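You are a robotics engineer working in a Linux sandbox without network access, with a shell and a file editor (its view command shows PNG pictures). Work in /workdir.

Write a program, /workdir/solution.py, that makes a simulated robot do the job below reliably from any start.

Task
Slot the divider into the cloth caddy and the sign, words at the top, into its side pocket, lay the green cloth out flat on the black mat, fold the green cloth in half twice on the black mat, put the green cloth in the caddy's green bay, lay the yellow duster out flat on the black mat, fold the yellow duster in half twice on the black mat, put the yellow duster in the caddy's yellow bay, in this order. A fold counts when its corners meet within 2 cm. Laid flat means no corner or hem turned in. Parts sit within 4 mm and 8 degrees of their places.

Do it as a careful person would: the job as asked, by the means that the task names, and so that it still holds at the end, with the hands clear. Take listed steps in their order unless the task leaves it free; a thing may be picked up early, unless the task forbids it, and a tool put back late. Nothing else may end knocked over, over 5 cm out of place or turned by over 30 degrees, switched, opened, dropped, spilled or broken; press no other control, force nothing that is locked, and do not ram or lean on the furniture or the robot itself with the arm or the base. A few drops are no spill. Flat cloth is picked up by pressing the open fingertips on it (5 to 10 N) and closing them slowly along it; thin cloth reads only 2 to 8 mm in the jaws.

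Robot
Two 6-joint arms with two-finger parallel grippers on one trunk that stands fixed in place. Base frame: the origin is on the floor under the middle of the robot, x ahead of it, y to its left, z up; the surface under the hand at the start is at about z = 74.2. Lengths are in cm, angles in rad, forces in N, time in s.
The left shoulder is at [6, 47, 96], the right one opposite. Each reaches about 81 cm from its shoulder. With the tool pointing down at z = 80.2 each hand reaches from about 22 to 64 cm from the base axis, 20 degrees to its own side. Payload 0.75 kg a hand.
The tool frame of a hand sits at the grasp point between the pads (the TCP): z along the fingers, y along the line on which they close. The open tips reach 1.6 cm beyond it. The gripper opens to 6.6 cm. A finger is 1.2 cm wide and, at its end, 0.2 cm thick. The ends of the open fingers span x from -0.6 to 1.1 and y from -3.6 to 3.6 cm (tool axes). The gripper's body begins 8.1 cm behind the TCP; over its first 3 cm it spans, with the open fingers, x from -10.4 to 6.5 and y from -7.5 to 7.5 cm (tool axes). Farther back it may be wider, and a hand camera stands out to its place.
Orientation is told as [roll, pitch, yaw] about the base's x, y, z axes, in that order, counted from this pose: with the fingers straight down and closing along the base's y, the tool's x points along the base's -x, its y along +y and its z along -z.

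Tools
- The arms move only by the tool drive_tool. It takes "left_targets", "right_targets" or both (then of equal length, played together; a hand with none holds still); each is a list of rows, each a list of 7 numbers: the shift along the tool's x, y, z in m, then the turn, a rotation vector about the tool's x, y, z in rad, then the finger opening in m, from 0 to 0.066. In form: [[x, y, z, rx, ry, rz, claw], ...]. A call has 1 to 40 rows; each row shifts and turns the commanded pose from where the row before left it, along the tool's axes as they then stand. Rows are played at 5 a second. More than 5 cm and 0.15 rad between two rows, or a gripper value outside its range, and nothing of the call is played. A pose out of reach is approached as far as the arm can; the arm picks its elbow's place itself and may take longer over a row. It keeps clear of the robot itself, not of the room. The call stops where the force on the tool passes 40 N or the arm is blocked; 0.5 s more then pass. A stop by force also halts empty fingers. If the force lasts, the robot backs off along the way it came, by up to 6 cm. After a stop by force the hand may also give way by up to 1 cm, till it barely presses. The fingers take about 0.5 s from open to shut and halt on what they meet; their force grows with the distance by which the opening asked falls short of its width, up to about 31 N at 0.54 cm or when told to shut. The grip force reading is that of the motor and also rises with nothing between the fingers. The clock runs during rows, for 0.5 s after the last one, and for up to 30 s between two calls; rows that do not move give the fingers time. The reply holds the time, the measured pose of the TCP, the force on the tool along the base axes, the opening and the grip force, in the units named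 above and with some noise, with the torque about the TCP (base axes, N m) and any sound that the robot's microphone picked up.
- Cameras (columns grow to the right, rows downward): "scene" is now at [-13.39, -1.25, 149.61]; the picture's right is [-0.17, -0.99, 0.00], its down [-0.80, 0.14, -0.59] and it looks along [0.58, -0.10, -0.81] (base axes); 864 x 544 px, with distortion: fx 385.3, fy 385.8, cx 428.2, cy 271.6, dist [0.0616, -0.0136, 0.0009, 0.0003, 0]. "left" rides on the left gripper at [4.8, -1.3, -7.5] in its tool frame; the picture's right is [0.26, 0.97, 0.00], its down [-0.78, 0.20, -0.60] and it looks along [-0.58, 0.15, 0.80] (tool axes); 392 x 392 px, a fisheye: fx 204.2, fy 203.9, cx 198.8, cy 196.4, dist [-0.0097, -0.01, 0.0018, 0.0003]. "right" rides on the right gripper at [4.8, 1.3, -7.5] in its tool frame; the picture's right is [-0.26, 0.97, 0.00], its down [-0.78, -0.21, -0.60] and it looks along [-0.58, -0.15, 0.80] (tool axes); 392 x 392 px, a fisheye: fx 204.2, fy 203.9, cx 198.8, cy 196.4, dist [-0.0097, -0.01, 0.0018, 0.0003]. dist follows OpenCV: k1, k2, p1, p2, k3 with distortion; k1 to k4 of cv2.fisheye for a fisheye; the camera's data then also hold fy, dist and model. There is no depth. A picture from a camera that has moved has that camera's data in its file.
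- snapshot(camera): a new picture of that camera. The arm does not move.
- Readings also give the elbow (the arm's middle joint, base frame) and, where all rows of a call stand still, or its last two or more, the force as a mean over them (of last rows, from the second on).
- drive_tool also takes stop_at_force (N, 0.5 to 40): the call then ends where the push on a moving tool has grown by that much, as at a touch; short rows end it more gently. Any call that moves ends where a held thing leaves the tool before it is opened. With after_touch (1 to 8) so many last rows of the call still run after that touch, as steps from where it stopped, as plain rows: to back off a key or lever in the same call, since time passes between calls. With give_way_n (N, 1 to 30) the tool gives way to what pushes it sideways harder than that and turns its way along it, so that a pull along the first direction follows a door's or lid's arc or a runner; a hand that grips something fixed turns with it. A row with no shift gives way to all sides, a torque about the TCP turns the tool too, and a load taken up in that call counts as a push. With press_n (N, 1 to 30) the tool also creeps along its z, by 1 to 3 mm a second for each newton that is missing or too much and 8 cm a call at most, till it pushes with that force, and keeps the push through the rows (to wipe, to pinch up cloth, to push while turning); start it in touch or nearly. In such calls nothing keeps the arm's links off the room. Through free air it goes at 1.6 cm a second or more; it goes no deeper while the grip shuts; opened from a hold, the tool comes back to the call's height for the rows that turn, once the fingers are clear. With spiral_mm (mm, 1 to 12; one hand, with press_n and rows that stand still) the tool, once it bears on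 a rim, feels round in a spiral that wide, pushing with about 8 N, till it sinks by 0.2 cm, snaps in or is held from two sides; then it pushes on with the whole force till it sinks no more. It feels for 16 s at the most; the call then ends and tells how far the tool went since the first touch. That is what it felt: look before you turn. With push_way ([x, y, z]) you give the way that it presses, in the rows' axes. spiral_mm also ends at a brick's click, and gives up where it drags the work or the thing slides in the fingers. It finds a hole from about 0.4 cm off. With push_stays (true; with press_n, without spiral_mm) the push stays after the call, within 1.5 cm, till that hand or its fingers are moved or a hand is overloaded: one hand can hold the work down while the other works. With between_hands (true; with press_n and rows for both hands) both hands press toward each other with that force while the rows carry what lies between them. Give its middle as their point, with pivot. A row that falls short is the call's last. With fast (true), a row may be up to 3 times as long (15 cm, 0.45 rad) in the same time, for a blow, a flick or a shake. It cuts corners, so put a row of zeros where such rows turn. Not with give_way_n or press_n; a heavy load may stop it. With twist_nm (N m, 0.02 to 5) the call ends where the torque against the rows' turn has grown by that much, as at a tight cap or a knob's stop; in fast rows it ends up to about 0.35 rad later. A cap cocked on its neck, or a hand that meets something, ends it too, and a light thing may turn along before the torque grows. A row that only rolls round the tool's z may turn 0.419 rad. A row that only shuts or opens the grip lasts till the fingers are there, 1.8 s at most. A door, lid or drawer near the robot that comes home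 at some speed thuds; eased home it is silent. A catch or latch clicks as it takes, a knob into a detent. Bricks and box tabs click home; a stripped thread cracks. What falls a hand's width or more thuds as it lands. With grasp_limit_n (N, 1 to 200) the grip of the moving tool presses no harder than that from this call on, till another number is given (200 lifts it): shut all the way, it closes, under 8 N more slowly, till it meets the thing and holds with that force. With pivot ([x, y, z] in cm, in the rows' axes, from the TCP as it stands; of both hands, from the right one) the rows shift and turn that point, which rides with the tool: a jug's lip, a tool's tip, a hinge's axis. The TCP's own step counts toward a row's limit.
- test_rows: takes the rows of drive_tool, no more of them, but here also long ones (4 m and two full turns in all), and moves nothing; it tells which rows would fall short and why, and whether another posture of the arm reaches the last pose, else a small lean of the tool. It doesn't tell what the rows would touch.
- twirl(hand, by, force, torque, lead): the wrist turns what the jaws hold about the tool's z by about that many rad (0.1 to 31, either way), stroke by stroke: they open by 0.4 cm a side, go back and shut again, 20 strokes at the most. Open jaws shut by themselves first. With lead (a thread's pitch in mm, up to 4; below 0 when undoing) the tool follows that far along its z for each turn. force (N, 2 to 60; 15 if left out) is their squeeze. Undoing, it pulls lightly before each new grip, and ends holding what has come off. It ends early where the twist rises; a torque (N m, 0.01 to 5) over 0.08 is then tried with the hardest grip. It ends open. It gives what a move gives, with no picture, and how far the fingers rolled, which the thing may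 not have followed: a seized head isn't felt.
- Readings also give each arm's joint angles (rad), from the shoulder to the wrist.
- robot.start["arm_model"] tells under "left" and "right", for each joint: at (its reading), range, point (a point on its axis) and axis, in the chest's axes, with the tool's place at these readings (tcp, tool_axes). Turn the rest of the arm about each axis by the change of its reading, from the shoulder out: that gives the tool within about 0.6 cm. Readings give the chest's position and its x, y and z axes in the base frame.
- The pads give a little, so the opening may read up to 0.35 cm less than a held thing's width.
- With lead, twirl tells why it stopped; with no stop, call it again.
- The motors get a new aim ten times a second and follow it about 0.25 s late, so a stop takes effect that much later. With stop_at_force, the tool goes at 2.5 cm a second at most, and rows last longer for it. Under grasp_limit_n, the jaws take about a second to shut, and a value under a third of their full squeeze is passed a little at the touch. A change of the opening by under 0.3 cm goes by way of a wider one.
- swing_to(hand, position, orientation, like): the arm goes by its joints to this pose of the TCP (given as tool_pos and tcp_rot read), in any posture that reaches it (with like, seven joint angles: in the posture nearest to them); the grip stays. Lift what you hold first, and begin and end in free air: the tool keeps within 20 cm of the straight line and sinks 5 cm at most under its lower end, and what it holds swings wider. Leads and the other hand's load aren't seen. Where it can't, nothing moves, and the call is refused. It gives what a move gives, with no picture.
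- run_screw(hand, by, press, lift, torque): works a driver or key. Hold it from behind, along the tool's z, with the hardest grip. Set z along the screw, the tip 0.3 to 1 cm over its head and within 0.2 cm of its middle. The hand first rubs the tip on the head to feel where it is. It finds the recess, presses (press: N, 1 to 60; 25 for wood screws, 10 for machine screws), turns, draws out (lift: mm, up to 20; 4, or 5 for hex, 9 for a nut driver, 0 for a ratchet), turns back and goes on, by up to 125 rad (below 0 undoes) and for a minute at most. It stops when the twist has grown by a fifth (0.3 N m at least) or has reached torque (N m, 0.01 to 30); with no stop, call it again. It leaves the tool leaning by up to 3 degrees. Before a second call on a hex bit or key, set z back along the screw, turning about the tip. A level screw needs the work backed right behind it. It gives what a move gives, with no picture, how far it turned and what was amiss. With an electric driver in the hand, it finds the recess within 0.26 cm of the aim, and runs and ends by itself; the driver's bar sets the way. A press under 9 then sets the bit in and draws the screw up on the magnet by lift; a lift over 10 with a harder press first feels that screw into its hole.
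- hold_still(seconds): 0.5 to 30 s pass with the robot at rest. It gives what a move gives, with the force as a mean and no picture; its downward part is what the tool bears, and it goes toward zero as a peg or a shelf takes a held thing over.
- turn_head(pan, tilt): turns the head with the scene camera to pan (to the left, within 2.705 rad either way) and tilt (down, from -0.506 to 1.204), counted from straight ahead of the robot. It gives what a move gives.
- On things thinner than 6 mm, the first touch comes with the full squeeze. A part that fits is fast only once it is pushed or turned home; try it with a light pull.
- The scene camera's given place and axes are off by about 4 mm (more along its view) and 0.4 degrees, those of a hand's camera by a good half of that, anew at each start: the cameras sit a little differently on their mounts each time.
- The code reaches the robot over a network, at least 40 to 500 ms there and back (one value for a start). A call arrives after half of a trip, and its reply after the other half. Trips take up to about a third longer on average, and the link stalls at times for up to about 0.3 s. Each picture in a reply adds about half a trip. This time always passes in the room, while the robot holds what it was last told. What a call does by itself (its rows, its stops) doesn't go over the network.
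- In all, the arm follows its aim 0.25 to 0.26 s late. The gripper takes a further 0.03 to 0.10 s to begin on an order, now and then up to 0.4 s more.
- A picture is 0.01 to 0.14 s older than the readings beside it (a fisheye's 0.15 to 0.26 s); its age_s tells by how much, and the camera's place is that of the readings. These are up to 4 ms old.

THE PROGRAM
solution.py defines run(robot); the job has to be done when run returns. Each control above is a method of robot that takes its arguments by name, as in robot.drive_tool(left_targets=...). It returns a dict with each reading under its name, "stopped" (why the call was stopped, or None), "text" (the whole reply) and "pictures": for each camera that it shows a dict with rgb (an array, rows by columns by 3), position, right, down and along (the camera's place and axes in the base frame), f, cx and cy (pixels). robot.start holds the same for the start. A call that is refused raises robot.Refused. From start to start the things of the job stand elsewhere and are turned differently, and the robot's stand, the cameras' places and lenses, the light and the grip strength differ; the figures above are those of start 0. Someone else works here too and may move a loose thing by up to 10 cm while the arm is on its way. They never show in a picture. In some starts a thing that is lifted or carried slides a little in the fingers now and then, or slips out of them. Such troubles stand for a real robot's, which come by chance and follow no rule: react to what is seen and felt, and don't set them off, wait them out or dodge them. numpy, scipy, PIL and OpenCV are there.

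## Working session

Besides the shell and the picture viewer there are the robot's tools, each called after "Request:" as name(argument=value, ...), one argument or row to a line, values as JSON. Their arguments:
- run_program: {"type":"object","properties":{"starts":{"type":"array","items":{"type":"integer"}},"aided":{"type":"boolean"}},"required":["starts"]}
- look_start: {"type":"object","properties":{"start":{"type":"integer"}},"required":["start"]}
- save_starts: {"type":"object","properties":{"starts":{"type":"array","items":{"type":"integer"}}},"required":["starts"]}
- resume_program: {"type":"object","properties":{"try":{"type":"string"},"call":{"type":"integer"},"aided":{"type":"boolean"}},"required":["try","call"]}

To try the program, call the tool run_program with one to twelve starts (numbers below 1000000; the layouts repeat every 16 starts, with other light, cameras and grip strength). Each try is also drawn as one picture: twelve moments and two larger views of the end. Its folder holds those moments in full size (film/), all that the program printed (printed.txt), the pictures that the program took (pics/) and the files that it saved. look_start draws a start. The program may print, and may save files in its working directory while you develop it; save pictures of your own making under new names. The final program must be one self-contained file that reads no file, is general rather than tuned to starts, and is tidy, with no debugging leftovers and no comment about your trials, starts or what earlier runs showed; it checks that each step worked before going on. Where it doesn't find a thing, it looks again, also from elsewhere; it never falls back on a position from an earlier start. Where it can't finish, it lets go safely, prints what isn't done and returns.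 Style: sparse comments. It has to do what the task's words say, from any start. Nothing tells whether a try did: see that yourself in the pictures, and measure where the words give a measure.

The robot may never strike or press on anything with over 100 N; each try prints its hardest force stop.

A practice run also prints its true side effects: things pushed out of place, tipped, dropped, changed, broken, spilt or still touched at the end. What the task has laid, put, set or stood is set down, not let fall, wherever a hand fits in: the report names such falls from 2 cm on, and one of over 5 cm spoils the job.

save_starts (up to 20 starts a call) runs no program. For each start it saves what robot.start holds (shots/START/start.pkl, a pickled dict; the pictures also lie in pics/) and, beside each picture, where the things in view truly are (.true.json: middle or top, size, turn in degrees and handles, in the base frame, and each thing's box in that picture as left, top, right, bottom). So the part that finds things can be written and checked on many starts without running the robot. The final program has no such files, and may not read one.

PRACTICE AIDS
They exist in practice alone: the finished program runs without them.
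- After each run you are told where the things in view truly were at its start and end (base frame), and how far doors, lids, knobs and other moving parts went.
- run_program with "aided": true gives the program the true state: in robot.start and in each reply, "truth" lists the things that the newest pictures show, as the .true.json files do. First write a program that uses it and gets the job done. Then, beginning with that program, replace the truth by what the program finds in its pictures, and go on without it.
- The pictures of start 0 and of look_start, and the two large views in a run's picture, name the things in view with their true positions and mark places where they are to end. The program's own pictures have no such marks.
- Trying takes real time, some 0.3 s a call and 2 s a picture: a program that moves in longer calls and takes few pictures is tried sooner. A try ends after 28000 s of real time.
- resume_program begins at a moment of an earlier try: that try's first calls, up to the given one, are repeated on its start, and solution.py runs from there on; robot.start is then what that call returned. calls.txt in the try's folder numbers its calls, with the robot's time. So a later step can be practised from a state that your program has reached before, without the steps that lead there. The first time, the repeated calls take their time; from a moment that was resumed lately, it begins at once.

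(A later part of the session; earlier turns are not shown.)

```bash
cd /workdir && for d in runs/05[1-9]_* runs/06*_* runs/07*_* runs/08[0-57]_*; do echo "== ${d:5} $(stat -c %y $d | cut -c12-16) $(grep -hE '^M VARIANT' $d/log.txt | cut -c11-120)"; grep -hE '^M' $d/log.txt | grep -v VARIANT | cut -c3-120 | head -7; done 2>/dev/null | head -260
```

```text
== 051_start68 02:03 036_start68 200 slack=-0.5
g f1 201 t326 WORST 0.8 [-0.3 -0.3  0.7] [-0.2 -0.1  0.6] box [15.2 28.1] at [-16.   -1.6]
  options [0, 0] False [ 31.42 -20.89]
  options [2, 2] True [32.22  5.34]
  start 203 w [4.5, 4.47] [[31.0, -21.4, 0.9], [31.9, 6.0, 1.0], [32.2, 6.3, 0.3], [31.2, -21.3, 0.3]] tips [[43.2, 4.
  true bite 3.101738276446347 inset 1.5113169206539985
  nip 221 w [1.05, 0.68] [[31.4, -19.8, 0.8], [31.5, 4.5, 5.1], [31.7, 4.7, 2.5], [31.5, -19.8, 0.3]] tips [[42.7, 5.2
  bar 0.0 -0.0 [[5.2, 2.8, 3.1, 4.3, 4.8], [1.1, 3.4, 4.3, 3.2, 1.7]]
== 052_start60 02:04 034_start60 329 slack=-0.5
y f1 330 t632 WORST 1.9 [-0.3  1.1  0.9] [-0.5  1.8  0.4] box [14.2 28.1] at [-13.2   2.9]
  options [0, 2] False [ 35.07 -17.07]
  options [0, 2] False [34.78  9.05]
== 053_start68 02:08 036_start68 200 slack=-0.5 anchor=1 c0=0.08
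g f1 201 t326 WORST 0.8 [-0.3 -0.3  0.7] [-0.2 -0.1  0.6] box [15.2 28.1] at [-16.   -1.6]
  options [0, 0] False [ 31.42 -20.89]
  options [2, 1] True [32.22  5.34]
  start 203 w [4.5, 4.47] [[31.0, -21.4, 0.9], [31.9, 6.0, 1.0], [32.2, 6.3, 0.3], [31.2, -21.3, 0.3]] tips [[43.3, 4.
  true bite 3.0777923171525026 inset 1.372736043988672
== 054_start68 02:08 036_start68 200 slack=-0.5 b=5.6 c0=0 force=24 inset=1.3 over=0.5
g f1 201 t326 WORST 0.8 [-0.3 -0.3  0.7] [-0.2 -0.1  0.6] box [15.2 28.1] at [-16.   -1.6]
  options [0, 2] False [ 31.49 -18.49]
  options [2, 0] False [32.14  2.94]
== 055_start60 02:10 034_start60 329 slack=-1 anchor=1 c0=0.0
y f1 330 t632 WORST 1.9 [-0.3  1.1  0.9] [-0.5  1.8  0.4] box [14.2 28.1] at [-13.2   2.9]
  options [0, 2] False [ 35.07 -17.07]
  options [1, 2] True [34.78  9.05]
  start 332 w [4.44, 4.49] [[34.8, -18.0, 0.1], [34.3, -16.2, 0.5], [34.1, 10.0, 1.0], [34.4, 8.9, 0.1]] tips [[45.4, 
  true bite 2.621064737559687 inset 2.2856481977415712
  nip 354 w [0.22, 0.85] [[36.4, -17.4, 0.1], [35.7, -15.6, 0.5], [33.8, 7.2, 3.5], [35.0, 7.2, 2.5]] tips [[44.0, 8.9
  bar 0.0 -0.0 [[5.2, 2.8, 3.1, 4.3, 4.8], [1.0, 3.3, 4.3, 3.0, 1.5]]
== 056_start68 02:17 036_start68 200
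 rim left -0.24999999999999828
 rim right -0.4499999999999998
 down [('l', [-1.5, -0.0], 5.0, [[0.4, 0.3], [0.1, 1.0]]), ('r', [-1.5, 0.2], 5.03, [[0.4, 0.3], [0.2, 0.9]])]
 s0 [('l', [-1.0, 0.0], 4.95, [[0.4, 0.3], [0.1, 1.0]]), ('r', [-1.4, 0.2], 5.2, [[0.4, 0.3], [0.2, 0.9]])]
 s1 [('l', [0.8, 0.3], 5.0, [[1.3, 0.3], [0.9, 1.3]]), ('r', [1.0, 0.9], 5.05, [[0.9, 0.3], [1.0, 1.5]])]
 s2 [('l', [1.9, 2.1], 5.0, [[2.1, 3.0], [2.0, 4.3]]), ('r', [2.0, 2.1], 5.05, [[0.4, 0.3], [1.9, 3.6]])]
 s3 [('l', [3.2, 1.4], 5.0, [[4.2, 2.3], [5.5, 3.1]]), ('r', [3.2, 1.1], 5.05, [[0.4, 0.3], [3.0, 1.7]])]
== 057_start60 02:18 034_start60 329
 rim left -0.550000000000003
 rim right -0.04999999999999785
 down [('l', [-1.5, 0.2], 5.01, [[0.4, 0.1], [0.1, 1.0]]), ('r', [-1.4, 0.1], 5.05, [[0.0, 0.1], [-0.4, 0.5]])]
 s0 [('l', [-0.8, 0.2], 5.03, [[0.4, 0.1], [0.1, 1.0]]), ('r', [-0.8, 0.0], 5.22, [[0.0, 0.1], [-0.4, 0.5]])]
 s1 [('l', [1.3, 0.8], 5.01, [[1.2, 0.4], [1.1, 1.0]]), ('r', [1.4, 0.7], 5.04, [[0.8, 1.0], [1.1, 1.7]])]
 s2 [('l', [2.2, 1.9], 5.01, [[0.8, 0.1], [2.3, 3.0]]), ('r', [2.2, 1.5], 5.04, [[2.4, 2.6], [2.0, 2.8]])]
 s3 [('l', [3.5, 1.2], 5.01, [[0.7, 0.1], [3.0, 2.9]]), ('r', [3.4, 0.6], 5.04, [[3.5, 2.2], [3.0, 1.9]])]
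== 058_start68 02:21 036_start68 200
 rim left -0.24999999999999828
 rim right -0.4499999999999998
 down [('l', [-1.5, -0.0], 5.0, [[0.4, 0.3], [0.1, 1.0]]), ('r', [-1.5, 0.3], 4.95, [[0.4, 0.3], [0.2, 0.9]])]
 slide [('l', [-0.7, 0.1], 5.0, [[0.4, 0.3], [0.1, 1.0]]), ('r', [-1.3, 0.2], 5.22, [[0.4, 0.3], [0.2, 0.9]])]
   F [array([-10.5,  20.4,  10.9]), array([-22. , -14.2,  22.8])] dict_values([2.1, 2.1])
 slide [('l', [-0.2, 0.3], 5.0, [[0.4, 0.3], [0.1, 1.0]]), ('r', [-1.0, 0.5], 5.3, [[0.4, 0.3], [0.2, 0.9]])]
   F [array([ 1. , -1.8,  0. ]), array([1.3, 0.3, 0.6])] dict_values([3.4, 4.0])
== 059_start60 02:22 034_start60 329
 rim left -0.550000000000003
 rim right -0.04999999999999785
 down [('l', [-1.4, 0.2], 4.96, [[0.4, 0.1], [0.1, 1.0]]), ('r', [-0.8, 1.0], 5.04, [[0.1, 0.1], [-0.4, 0.5]])]
 slide [('l', [-0.4, 0.3], 5.01, [[0.4, 0.1], [0.1, 1.0]]), ('r', [-0.2, 1.3], 5.04, [[0.1, 0.1], [-0.4, 0.5]])]
   F [array([-5.9, 14.6, -3.6]), array([ -0.4, -12.2,   8.2])] dict_values([2.0, 1.4])
 slide [('l', [0.6, 0.4], 5.01, [[1.0, 0.3], [0.5, 0.8]]), ('r', [0.8, 1.3], 5.04, [[0.2, 0.1], [-0.1, 0.8]])]
   F [array([-7.6, 14.5, -4.1]), array([  0.6, -11.3,   8.5])] dict_values([3.0, 2.2])
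== 060_start68 02:25 036_start68 200 drag=4
g f1 201 t326 WORST 0.8 [-0.3 -0.3  0.7] [-0.2 -0.1  0.6] box [15.2 28.1] at [-16.   -1.6]
== 061_start60 02:26 034_start60 329 drag=7
y f1 330 t632 WORST 1.9 [-0.3  1.1  0.9] [-0.5  1.8  0.4] box [14.2 28.1] at [-13.2   2.9]
  start 331 w 4.49 [[34.4, 8.9, 0.1], [34.1, 10.0, 1.0], [34.3, -16.2, 0.5], [34.8, -18.0, 0.1]] tip [36.8, -36.1, 18.
  nip 345 w 0.17 [[34.4, 8.0, 0.1], [34.1, 9.0, 0.9], [34.6, -17.1, 1.3], [34.9, -18.7, 0.1]] tip [42.1, -16.6, 2.6]
  drag 348 w 0.15 [[36.2, 1.9, 0.1], [35.2, 1.7, 0.8], [35.6, -25.2, 2.6], [31.0, -23.4, 0.1]] tip [42.1, -24.0, 6.0]
  top 351 w 0.14 [[36.2, 1.9, 0.1], [35.2, 1.7, 0.8], [38.9, -5.0, 3.1], [30.2, -13.8, 0.1]] tip [42.3, -7.6, 7.8]
  over 356 w 0.15 [[36.2, 2.0, 0.1], [35.2, 1.7, 0.9], [40.7, -3.2, 0.6], [30.4, -9.6, 0.1]] tip [42.7, -0.5, 1.9]
  open 359 w 2.97 [[36.2, 1.9, 0.1], [35.2, 1.7, 0.9], [40.6, -3.2, 0.6], [30.3, -9.5, 0.1]] tip [42.7, 0.5, 1.9]
== 062_start68 02:35 036_start68 200
g f1 201 t326 WORST 0.8 [-0.3 -0.3  0.7] [-0.2 -0.1  0.6] box [15.2 28.1] at [-16.   -1.6]
  nip1 215 w 0.88 [[1.5, -0.6, 0.0], [1.6, -0.6, -0.1], [0.9, -0.4, 0.0], [0.9, -0.4, 0.0]] tip [42.7, -8.5, 0.6]
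  lift1 217 w 0.82 [[1.7, -1.5, 0.0], [1.7, -1.5, -0.1], [1.7, 0.2, 0.0], [1.8, 0.2, 0.0]] tip [42.9, -8.2, 3.9]
  open 220 w 5.95 [[1.7, -1.4, 0.0], [1.8, -1.4, -0.1], [1.9, 0.4, 0.0], [2.0, 0.4, 0.0]] tip [43.0, -8.2, 2.2]
  miss [-0.06 -0.14 -0.75] 1.0538965957252202
  nip2 228 w 0.95 [[1.2, -3.9, 0.0], [1.2, -3.8, -0.1], [1.4, 3.2, 0.0], [1.5, 3.4, 0.0]] tip [37.8, -7.3, 1.0]
  hang 233 w 0.9 [[-0.9, -3.3, -10.5], [-2.1, -4.1, -9.6], [-0.9, -3.3, -12.2], [1.6, -3.6, -11.6]] tip [20.9, -4.0, 1
== 063_start60 02:37 034_start60 329
y f1 330 t632 WORST 1.9 [-0.3  1.1  0.9] [-0.5  1.8  0.4] box [14.2 28.1] at [-13.2   2.9]
  nip1 338 w 1.05 [[1.9, -0.2, 0.0], [2.1, -0.2, 0.0], [1.8, 0.4, 0.0], [1.7, 0.4, 0.1]] tip [46.5, -3.3, 0.2]
  lift1 340 w 0.67 [[2.5, -0.4, 0.0], [2.8, -0.4, -0.1], [1.9, 0.3, 0.0], [1.8, 0.3, 0.0]] tip [46.2, -3.6, 3.0]
  open 343 w 6.03 [[2.6, -0.5, 0.0], [2.9, -0.4, 0.0], [2.2, 0.4, 0.0], [2.0, 0.4, 0.0]] tip [46.3, -3.7, 1.2]
  miss [-0.11 -0.07 -0.85] 1.003539976935727
  nip2 350 w 0.71 [[2.5, -1.0, 0.0], [2.8, -1.0, 0.2], [2.2, 0.4, 0.0], [2.0, 0.5, 0.1]] tip [41.1, -3.4, 0.9]
  hang 355 w 0.52 [[-0.4, 8.0, -19.0], [-2.2, -4.0, -12.1], [8.8, 0.0, -15.7], [-1.0, -4.3, -12.5]] tip [20.7, -4.1, 1
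== 064_start68 02:41 036_start68 200
g f1 201 t326 WORST 0.8 [-0.3 -0.3  0.7] [-0.2 -0.1  0.6] box [15.2 28.1] at [-16.   -1.6]
  nip1 213 w 0.88 [[1.2, -0.3, 0.0], [1.2, -0.3, -0.1], [0.8, 0.0, 0.0], [0.9, -0.1, 0.0]] tip [43.1, -7.8, 0.6]
  lift 215 w 0.82 [[1.7, -0.9, 0.0], [1.8, -0.9, -0.1], [1.2, 0.1, 0.0], [1.3, 0.1, 0.0]] tip [43.1, -7.8, 3.6]
  miss [-0.1   0.03  0.11] 0.6029673103055728
  nip 223 w 0.95 [[2.8, -1.7, 0.0], [2.8, -1.7, -0.1], [1.8, 2.0, 0.0], [2.0, 2.4, 0.0]] tip [39.1, -7.5, 0.9]
  lift 225 w 0.93 [[2.7, -2.3, 0.0], [2.7, -2.2, -0.1], [1.8, 2.0, 0.0], [2.0, 2.4, 0.0]] tip [39.0, -7.6, 2.8]
  miss [ 0.15 -0.07  0.07] 0.6029673103055728
== 065_start60 02:45 034_start60 329 g1=4.0
y f1 330 t632 WORST 1.9 [-0.3  1.1  0.9] [-0.5  1.8  0.4] box [14.2 28.1] at [-13.2   2.9]
  nip1 341 w 0.62 [[1.9, -0.5, 0.0], [2.2, -0.4, -0.1], [1.8, 0.2, 0.0], [1.7, 0.2, 0.0]] tip [46.4, -3.4, 0.2]
  lift 343 w 0.2 [[2.8, -1.0, 0.2], [3.1, -1.1, 0.1], [3.0, 0.1, 0.0], [2.7, 0.0, 0.0]] tip [46.2, -3.6, 3.3]
  miss [0.22 0.08 0.1 ] 0.24558750818866315
  nip 351 w 0.32 [[1.7, -0.9, 0.0], [1.9, -0.9, -0.1], [2.7, 2.5, 0.0], [2.5, 2.8, 0.0]] tip [42.2, -3.4, 0.4]
  lift 353 w 0.32 [[1.7, -1.1, 0.0], [1.2, -2.1, -0.1], [2.6, 2.9, 0.0], [2.4, 3.1, -0.1]] tip [42.1, -3.4, 2.6]
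  miss [ 0.02 -0.1   0.07] 0.24558750818866315
== 066_start68 02:54 036_start68 200
g f1 201 t326 WORST 0.8 [-0.3 -0.3  0.7] [-0.2 -0.1  0.6] box [15.2 28.1] at [-16.   -1.6]
  box [[ 46.35 -21.73]
  cant 0.35 [-0.34 -0.11 -0.93]
  spine 209 w [4.5, 0.53] [[0.0, 0.0, 0.0], [0.0, 0.0, 0.0], [-0.1, -0.1, 0.0], [0.0, -0.1, 0.0]] tips [[4.3, 29.6, 20
  h6 217 w [6.6, 0.53] [[-0.3, -0.6, 0.0], [-0.2, -0.6, 0.0], [1.0, -0.9, 0.0], [1.1, -0.9, 0.0]] tips [[2.6, -24.6, 9
  h8 223 w [6.6, 0.53] [[-0.3, -0.8, 0.0], [-0.2, -0.9, 0.0], [1.2, -1.1, 0.0], [1.3, -1.1, 0.0]] tips [[2.6, -24.6, 9
  h10 227 w [6.6, 0.53] [[-0.1, -3.6, 0.0], [0.0, -3.7, 0.0], [4.8, -3.6, 0.1], [4.4, -3.6, 0.1]] tips [[2.5, -24.6, 9
== 067_start68 03:04 036_start68 200 go=1
g f1 201 t326 WORST 0.8 [-0.3 -0.3  0.7] [-0.2 -0.1  0.6] box [15.2 28.1] at [-16.   -1.6]
  box [[46.3510959015949, -21.72983853664852], [45.61509913357239, 5.521096124866373], [32.244386883247664, 6.28914606
  slack 2.0475617801085293 low 4.2150721110978395
  spine 210 w [0.57, 4.47] [[0.0, 0.1, 0.0], [0.9, 0.3, 0.0], [-0.1, 0.0, 0.0], [-0.1, 0.1, -0.1]] tips [[11.3, -3.0, 
  slacks -10.0 -4.1 -5.2 gap 5.1
  s0 222 w [0.55, 4.92] [[-0.4, 0.3, 0.0], [0.6, 0.5, 0.1], [0.0, 0.2, 0.0], [-0.1, 0.3, -0.1]] tips [[10.7, -2.8, 3.2
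  slacks -10.4 -3.2 -4.3 gap 5.2
== 068_start60 03:06 034_start60 329 go=0
y f1 330 t632 WORST 1.9 [-0.3  1.1  0.9] [-0.5  1.8  0.4] box [14.2 28.1] at [-13.2   2.9]
  box [[46.705776666768, -17.60808339240901], [47.749903871588145, 9.942551886262546], [34.76546430798156, 9.999967532
  slack 1.9383100043854178 low 4.2150721110978395
  spine 340 w [0.22, 4.49] [[-0.1, 0.0, 0.0], [-0.1, 0.0, -0.1], [0.0, 0.0, 0.0], [0.0, 0.0, 0.0]] tips [[11.3, -1.5, 
  slacks -10.2 -9.0 -10.2 gap 4.9
  s0 352 w [0.21, 4.96] [[0.0, 0.2, 0.0], [-0.1, 0.2, -0.1], [0.1, 0.2, 0.0], [0.1, 0.2, 0.0]] tips [[10.7, -2.0, 3.5]
  slacks -10.4 -8.0 -9.3 gap 5.0
== 069_start68 03:10 036_start68 200 go=1
g f1 201 t326 WORST 0.8 [-0.3 -0.3  0.7] [-0.2 -0.1  0.6] box [15.2 28.1] at [-16.   -1.6]
  box [[46.3510959015949, -21.72983853664852], [45.61509913357239, 5.521096124866373], [32.244372853166745, 6.28918124
  slack 2.0475617801085293 low 4.2150721110978395
  spine 210 w [0.42, 4.47] [[0.0, 0.1, 0.0], [0.8, 0.3, 0.0], [-0.1, 0.0, 0.0], [-0.1, 0.1, -0.1]] tips [[11.2, -3.0, 
  slacks 2.6 0.9 1.2 gap 2.1 [ 0.56 -0.1  -0.82]
  s0 215 w [0.4, 4.97] [[-0.1, 0.1, 0.0], [1.0, 0.4, 0.1], [-0.1, 0.1, 0.0], [-0.1, 0.1, -0.1]] tips [[10.8, -3.1, 3.9
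  slacks 2.9 0.4 0.6 gap 1.2 [ 0.54 -0.18 -0.83]
== 070_start60 03:12 034_start60 329 go=1
y f1 330 t632 WORST 1.9 [-0.3  1.1  0.9] [-0.5  1.8  0.4] box [14.2 28.1] at [-13.2   2.9]
  box [[46.705776666768, -17.60808339240901], [47.749903871588145, 9.942551886262546], [34.76546430798156, 9.999967532
  slack 1.9383100043854178 low 4.2150721110978395
  spine 340 w [0.22, 4.49] [[0.0, 0.0, 0.0], [0.0, 0.0, 0.0], [0.0, 0.0, 0.0], [0.0, 0.0, 0.0]] tips [[11.3, -1.5, 3.6
  slacks 2.1 1.0 1.4 gap 3.5 [ 0.61  0.11 -0.79]
  s0 345 w [0.22, 4.98] [[0.3, 0.2, 0.0], [0.3, 0.2, 0.0], [0.0, 0.1, 0.0], [0.0, 0.1, 0.0]] tips [[10.7, -2.6, 3.8], 
  slacks 2.5 0.9 1.0 gap 1.0 [ 0.54  0.06 -0.84]
== 071_start68 03:17 036_start68 200
g f1 201 t326 WORST 0.8 [-0.3 -0.3  0.7] [-0.2 -0.1  0.6] box [15.2 28.1] at [-16.   -1.6]
  true [[-0.0, 0.0, 0.3], [-0.3, -0.3, 1.0], [-0.1, 0.6, 0.3], [-0.3, 0.5, 0.9]]
  down 208 w [6.6, 6.53] [[0.0, 0.0, 0.0], [0.1, 0.0, 0.0], [0.0, 0.0, 0.0], [0.0, 0.0, -0.1]] tips [[1.4, -1.7, 0.1],
== 072_start60 03:20 034_start60 329
y f1 330 t632 WORST 1.9 [-0.3  1.1  0.9] [-0.5  1.8  0.4] box [14.2 28.1] at [-13.2   2.9]
  true [[-0.4, -1.1, 0.1], [-0.7, -0.0, 1.0], [-0.3, -0.0, 0.1], [-0.8, 1.8, 0.5]]
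  down 338 w [6.58, 6.57] [[-0.1, 0.2, 0.0], [0.0, -0.1, -0.6], [0.1, 0.3, 0.0], [0.2, 0.4, 0.2]] tips [[2.2, -0.6, 0.
  nip 344 w [0.25, 0.29] [[0.2, -0.3, 3.1], [-0.1, -1.1, 3.7], [0.4, 1.7, 3.5], [1.3, 0.5, 4.1]] tips [[1.3, -1.8, 2.8
  high 348 w [0.24, 0.29] [[0.1, 0.0, 12.3], [-0.3, -0.8, 12.9], [0.4, 1.6, 12.9], [1.4, 0.4, 13.4]] tips [[1.2, -1.5,
  back 352 w [0.24, 0.29] [[-1.9, 0.2, 0.8], [-2.2, -0.6, 1.4], [-1.6, 1.4, 1.3], [-0.6, 0.2, 1.9]] tips [[-0.7, -1.3,
  open 355 w [6.01, 6.02] [[-2.0, -0.1, -0.1], [-1.1, -2.3, -0.8], [-1.9, 0.8, 1.4], [-1.2, -0.2, 1.4]] tips [[0.1, 0.
== 073_start68 03:23 036_start68 200
g f1 201 t326 WORST 0.8 [-0.3 -0.3  0.7] [-0.2 -0.1  0.6] box [15.2 28.1] at [-16.   -1.6]
  true [[-0.0, 0.0, 0.3], [-0.3, -0.3, 1.0], [-0.1, 0.6, 0.3], [-0.3, 0.5, 0.9]]
  down 209 w [4.5, 4.53] [[0.0, 0.0, 0.0], [0.0, 0.0, 0.0], [0.0, 0.0, 0.0], [0.0, 0.0, -0.1]] tips [[0.0, -1.6, 1.0],
== 074_start60 03:24 034_start60 329 c=(0.3,0.14)
y f1 330 t632 WORST 1.9 [-0.3  1.1  0.9] [-0.5  1.8  0.4] box [14.2 28.1] at [-13.2   2.9]
  true [[-0.4, -1.1, 0.1], [-0.7, -0.0, 1.0], [-0.3, -0.0, 0.1], [-0.8, 1.8, 0.5]]
  down 337 w [4.47, 4.51] [[0.0, 0.0, 0.0], [0.0, 0.0, 0.0], [0.0, 0.0, 0.0], [0.0, 0.0, 0.0]] tips [[0.4, -0.6, 0.9],
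== 075_start68 03:56 036_start68 200
g f1 201 t326 WORST 0.8 [-0.3 -0.3  0.7] [-0.2 -0.1  0.6] box [15.2 28.1] at [-16.   -1.6]
  W 13.4 oa -2.6 slack -0.6
  start 202 w [4.5] [[-0.0, 0.0, 0.3], [-0.3, -0.3, 1.0], [-0.2, -27.6, 0.3], [-0.4, -27.7, 0.9]] tips [[3.5, 29.6, 20
  spine 209 w [1.0] [[-0.3, 0.0, 0.3], [-0.5, -0.3, 1.0], [-0.2, -27.6, 0.3], [-0.4, -27.7, 0.9]] tips [[11.6, -2.6, 0
  turned 214 w [1.98] [[-0.4, 0.0, 0.3], [-0.6, -0.3, 0.9], [-0.2, -27.6, 0.3], [-0.4, -27.7, 0.9]] tips [[9.6, -3.7, 
  e8 217 w [4.45] [[-0.8, -0.1, 0.3], [-1.1, -0.5, 0.9], [-0.2, -27.6, 0.3], [-0.3, -27.7, 0.9]] tips [[6.5, -4.4, 2.3
  e5 220 w [4.45] [[-3.1, -0.9, 0.3], [-3.4, -1.3, 0.9], [0.4, -28.1, 0.3], [0.4, -28.2, 0.9]] tips [[3.4, -4.3, 2.4]]
== 076_start60 03:58 034_start60 329
y f1 330 t632 WORST 1.9 [-0.3  1.1  0.9] [-0.5  1.8  0.4] box [14.2 28.1] at [-13.2   2.9]
  W 13.0 oa -2.4 slack 0.5
  start 331 w [4.44] [[-0.4, -1.1, 0.1], [-0.7, -0.0, 1.0], [-0.3, -28.0, 0.1], [-0.8, -26.2, 0.5]] tips [[1.7, 25.8, 
  spine 339 w [0.92] [[-0.6, -1.2, 0.1], [-0.9, -0.2, 0.9], [-0.3, -28.0, 0.1], [-0.8, -26.2, 0.5]] tips [[10.6, -2.6,
  turned 342 w [2.02] [[-0.6, -1.2, 0.1], [-1.0, -0.1, 0.9], [-0.3, -28.0, 0.1], [-0.8, -26.2, 0.5]] tips [[9.4, -3.2,
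  e8 345 w [4.48] [[-1.0, -1.5, 0.1], [-1.4, -0.5, 1.0], [-0.2, -28.1, 0.1], [-0.7, -26.3, 0.5]] tips [[6.6, -4.0, 1.9
  e5 348 w [4.48] [[-3.9, -2.8, 0.1], [-4.5, -1.8, 1.0], [0.8, -28.9, 0.1], [0.1, -27.2, 0.5]] tips [[3.5, -4.0, 1.8]]
== 077_start68 04:05 036_start68 200 inset=1.3 slk=0.7 gap=2.7
g f1 201 t326 WORST 0.8 [-0.3 -0.3  0.7] [-0.2 -0.1  0.6] box [15.2 28.1] at [-16.   -1.6]
  leans [0.55, 0.0] gap 2.8 tips [32.  -8.6] [42.6 -8.9]
  start 202 w [4.5, 4.47] [31.9  6.   1. ] [32.2  6.3  0.3] [ 31.2 -21.3   0.3] [ 31.  -21.4   0.9] tips [36.6 35.8 20
  touch 214 w [6.4, 6.28] [31.7  5.8  1. ] [31.9  6.1  0.3] [ 31.  -21.5   0.3] [ 30.9 -21.6   0.8] tips [31.9 -8.7  0
  nip 219 w [1.05, 1.18] [31.4  3.5  0.9] [31.5  3.8  0.3] [ 29.5 -18.9   0.3] [ 29.1 -18.5   0.8] tips [31.9 -8.3  0.
  lifted 223 w [0.85, 1.05] [30.2 -8.3  4.1] [ 30.5 -10.    3.1] [30.6 -9.9  4.6] [ 30.1 -11.    5.3] tips [32.  -8.9 
  hang 227 w [0.82, 0.97] [19.8  2.5  5. ] [18.   1.9  3.9] [18.1  2.2  5.8] [18.   3.1  6.8] tips [20.3  0.5 16.9] [2
== 078_start68 04:07 036_start68 200 inset=2.5 far=1.3 slk=0.7 gap=2.5
g f1 201 t326 WORST 0.8 [-0.3 -0.3  0.7] [-0.2 -0.1  0.6] box [15.2 28.1] at [-16.   -1.6]
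  leans [0.55, 0.0] gap 2.7 tips [33.2 -8.6] [43.6 -8.9]
  start 202 w [4.5, 4.47] [31.9  6.   1. ] [32.2  6.3  0.3] [ 31.2 -21.3   0.3] [ 31.  -21.4   0.9] tips [36.6 35.8 20
  touch 214 w [6.4, 6.28] [31.9  6.   1. ] [32.1  6.3  0.3] [ 30.8 -21.1   0.3] [ 30.7 -21.2   0.8] tips [33.1 -8.7  0
  nip 217 w [0.95, 0.93] [31.5  3.6  1. ] [31.5  3.8  0.3] [ 30.4 -18.5   0.3] [ 30.2 -18.6   0.8] tips [33.1 -8.8  0.
  lifted 221 w [0.85, 0.82] [31.2 -6.7  2.7] [32.2 -7.   0.7] [32.4 -8.2  3.1] [31.  -8.8  4.7] tips [33.3 -8.5 14.9] 
  hang 225 w [0.88, 0.78] [20.3  3.3  3.5] [19.4  2.   1.5] [19.6  1.8  4. ] [18.8  2.7  5.1] tips [20.5  1.  15.8] [2
== 079_start68 04:09 036_start68 200 inset=2.5 far=1.3 slk=0.7 sq=0.15 gap=2.5
g f1 201 t326 WORST 0.8 [-0.3 -0.3  0.7] [-0.2 -0.1  0.6] box [15.2 28.1] at [-16.   -1.6]
  leans [0.55, 0.0] gap 2.7 tips [33.2 -8.6] [43.6 -8.9]
  start 202 w [4.5, 4.47] [31.9  6.   1. ] [32.2  6.3  0.3] [ 31.2 -21.3   0.3] [ 31.  -21.4   0.9] tips [36.6 35.8 20
  touch 216 w [6.4, 6.28] [31.8  5.9  1. ] [32.1  6.3  0.3] [ 30.5 -21.1   0.3] [ 30.4 -21.2   0.8] tips [32.9 -8.8  1
  nip 221 w [1.2, 1.12] [31.7  3.7  1. ] [31.8  3.9  0.3] [ 29.3 -17.9   0.3] [ 29.1 -17.9   0.8] tips [32.9 -8.5  0.8
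  lifted 225 w [1.2, 1.2] [30.5 -7.9  3.9] [30.5 -9.2  2.9] [29.9 -8.9  5.7] [ 29.4 -10.1   6.3] tips [33.3 -8.7 16. ]
  hang 229 w [1.18, 1.05] [20.3  3.8  4.8] [19.1  3.3  3.6] [19.4  3.9  6.4] [18.   4.5  7.2] tips [20.6  0.7 16.9] [2
== 080_start68 04:20 036_start68 200 sq=10 bias=1.2
g f1 201 t326 WORST 0.8 [-0.3 -0.3  0.7] [-0.2 -0.1  0.6] box [15.2 28.1] at [-16.   -1.6]
  leans [0.55, 0.0] [32.2 -8.1] [42.9 -8.5]
  bar 0.35 -4.0
g f2 231 t379 XY 2.4 3d 2.6 [-1.7 -0.8  0.5] [-2.  -1.4  0.9] [-1.8 -0.4  1.3] box [14.9 15.5] at [-16.7   7.8]
  stow 1 top 10 room [5.1, 1.1, 0.6]
g stow 249 t407 XY 3.6 3d 3.6 [-2.  -1.8  0. ] [-2.6 -2.5  0.4] [-2.1 -1.7  0.9] box [15.2 16.2] at [-7.2  6. ]
== 081_start60 04:24 034_start60 329 sq=10
y f1 330 t632 WORST 1.9 [-0.3  1.1  0.9] [-0.5  1.8  0.4] box [14.2 28.1] at [-13.2   2.9]
  leans [0.55, 0.0] [35.4 -4.3] [46.  -4.2]
  bar 0.35 -4.0
y f2 360 t682 XY 3.6 3d 3.7 [2.  3.  0.6] [2.1 0.4 0.8] [2.2 1.8 1.2] box [15.4 15.5] at [-15.3   9. ]
  stow 1 top 15.5 room [5.1, 0.8, 0.3]
y stow 378 t712 XY 16.1 3d 16.1 [13.   9.2  0.1] [ 1.3 -1.8  0.4] [12.3  8.4  1.1] box [17.2 20.2] at [-2.1  9.4]
== 082_start68 04:32 036_start68 200 sq=10 bias=2.1
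g f1 201 t326 WORST 0.8 [-0.3 -0.3  0.7] [-0.2 -0.1  0.6] box [15.2 28.1] at [-16.   -1.6]
  leans [0.55, 0.0] [32.2 -8.4] [42.9 -8.7]
  bar 0.35 -4.0
g f2 226 t373 XY 4.1 3d 4.2 [-2.  -1.   0.7] [-2.5 -3.3  0.8] [-1.2 -1.8  1.1] box [15.7 15.9] at [-16.    8.3]
  before x 227 XY 4.1 [33.   3.8  0.5] [31.   2.8  1.2] [30.5  0.5  1.3] [31.8  2.   1.6] tip [36.4 35.6 20.8] [ 4.27 
  down 235 XY 4.1 [33.   3.8  0.5] [31.   2.8  1.2] [30.5  0.5  1.3] [31.8  2.   1.6] tip [28.7 -1.3  0.2] [-1.8  5.  
  pushed 238 XY 3.5 [34.4  3.9  0.5] [32.7  2.8  1.3] [33.1  0.6  1.3] [33.5  2.1  1.6] tip [32.2 -1.4  0.1] [-5.16  8
== 083_start60 04:36 034_start60 329 sq=10
y f1 330 t632 WORST 1.9 [-0.3  1.1  0.9] [-0.5  1.8  0.4] box [14.2 28.1] at [-13.2   2.9]
  leans [0.55, 0.0] [35.4 -4.3] [46.  -4.2]
  bar 0.45 -6.0
y f2 357 t680 XY 3.1 3d 3.1 [1.9 2.4 0.3] [1.8 0.7 0.9] [2.1 1.1 1.1] box [14.8 15.5] at [-15.6   6.4]
  before x 358 XY 3.1 [30.5 -1.4  0.1] [32.4  1.   0.4] [32.3 -0.7  1. ] [32.6 -0.3  1.2] tip [36.1 35.8 19.7] [ 3.2  
  down 365 XY 3.1 [30.5 -1.4  0.1] [32.4  1.   0.4] [32.3 -0.7  1. ] [32.6 -0.3  1.2] tip [28.6 -3.3  0.1] [-2.   5.4 
  pushed 368 XY 2.5 [32.3 -1.4  0.1] [32.8  1.1  0.1] [32.8 -0.9  0.9] [33.2 -0.3  1.1] tip [31.6 -3.2  0.1] [-5.14  8
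== 084_start68 04:54 036_start68 200 farforce=15
g f1 201 t326 WORST 0.8 [-0.3 -0.3  0.7] [-0.2 -0.1  0.6] box [15.2 28.1] at [-16.   -1.6]
  leans [0.55, 0.0] [32.2 -8.4] [42.9 -8.7]
  bar 43.138925444436715 0.35 -4.0
g f2 229 t372 XY 2.7 3d 2.8 [-2.4 -1.3  0.8] [-0.7 -0.5  1.1] [-0.3  0.2  1.4] box [14.5 17. ] at [-16.6   8.4]
  spine 0.95
  stow -0.3 27.8 room [5.4, 4.8, 4.2, 5.1, 2.6, 0.6]
g stow 249 t400 XY 3.5 3d 3.5 [-2.4 -2.5  0.7] [-1.5 -1.8  0.8] [-1.4 -1.8  1.4] box [15.2 16. ] at [-7.6  5.1]
== 085_start60 04:57 034_start60 329 farforce=15
y f1 330 t632 WORST 1.9 [-0.3  1.1  0.9] [-0.5  1.8  0.4] box [14.2 28.1] at [-13.2   2.9]
  leans [0.55, 0.0] [35.4 -4.3] [46.  -4.2]
  bar 42.55859570885658 0.45 -6.0
y f2 357 t680 XY 2.6 3d 2.6 [2.1 1.5 0.1] [2.  1.  0.9] [2.4 0.5 1. ] box [13.8 15.6] at [-15.5   7. ]
== 087_start86 06:14 086_start86 172 light=(2,6)
g f1 173 t344 WORST 1.0 [-0.6  0.1  0.7] [-0.2  0.4  0.9] box [15.4 28. ] at [-17.9   2.2]
  leans [0.55, 0.0] [31.2 -4.6] [41.6 -4.8]
 light 2 [array([0.6, 1.1, 2.6]), array([-0.3,  0.2,  0.9])]
 light 6 [array([0.8, 3.1, 6.7]), array([-0.2,  1.6,  6. ])]
  bar 43.01313279902265 0.35 -4.0
g f2 215 t428 XY 2.7 3d 2.8 [-1.6 -2.2  0.1] [-1.7 -1.5  0.9] [-0.5 -0.6  2.1] box [15.  15.6] at [-17.1   7.2]
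 depth [-15.4   0. ] [1.  0.1]
```

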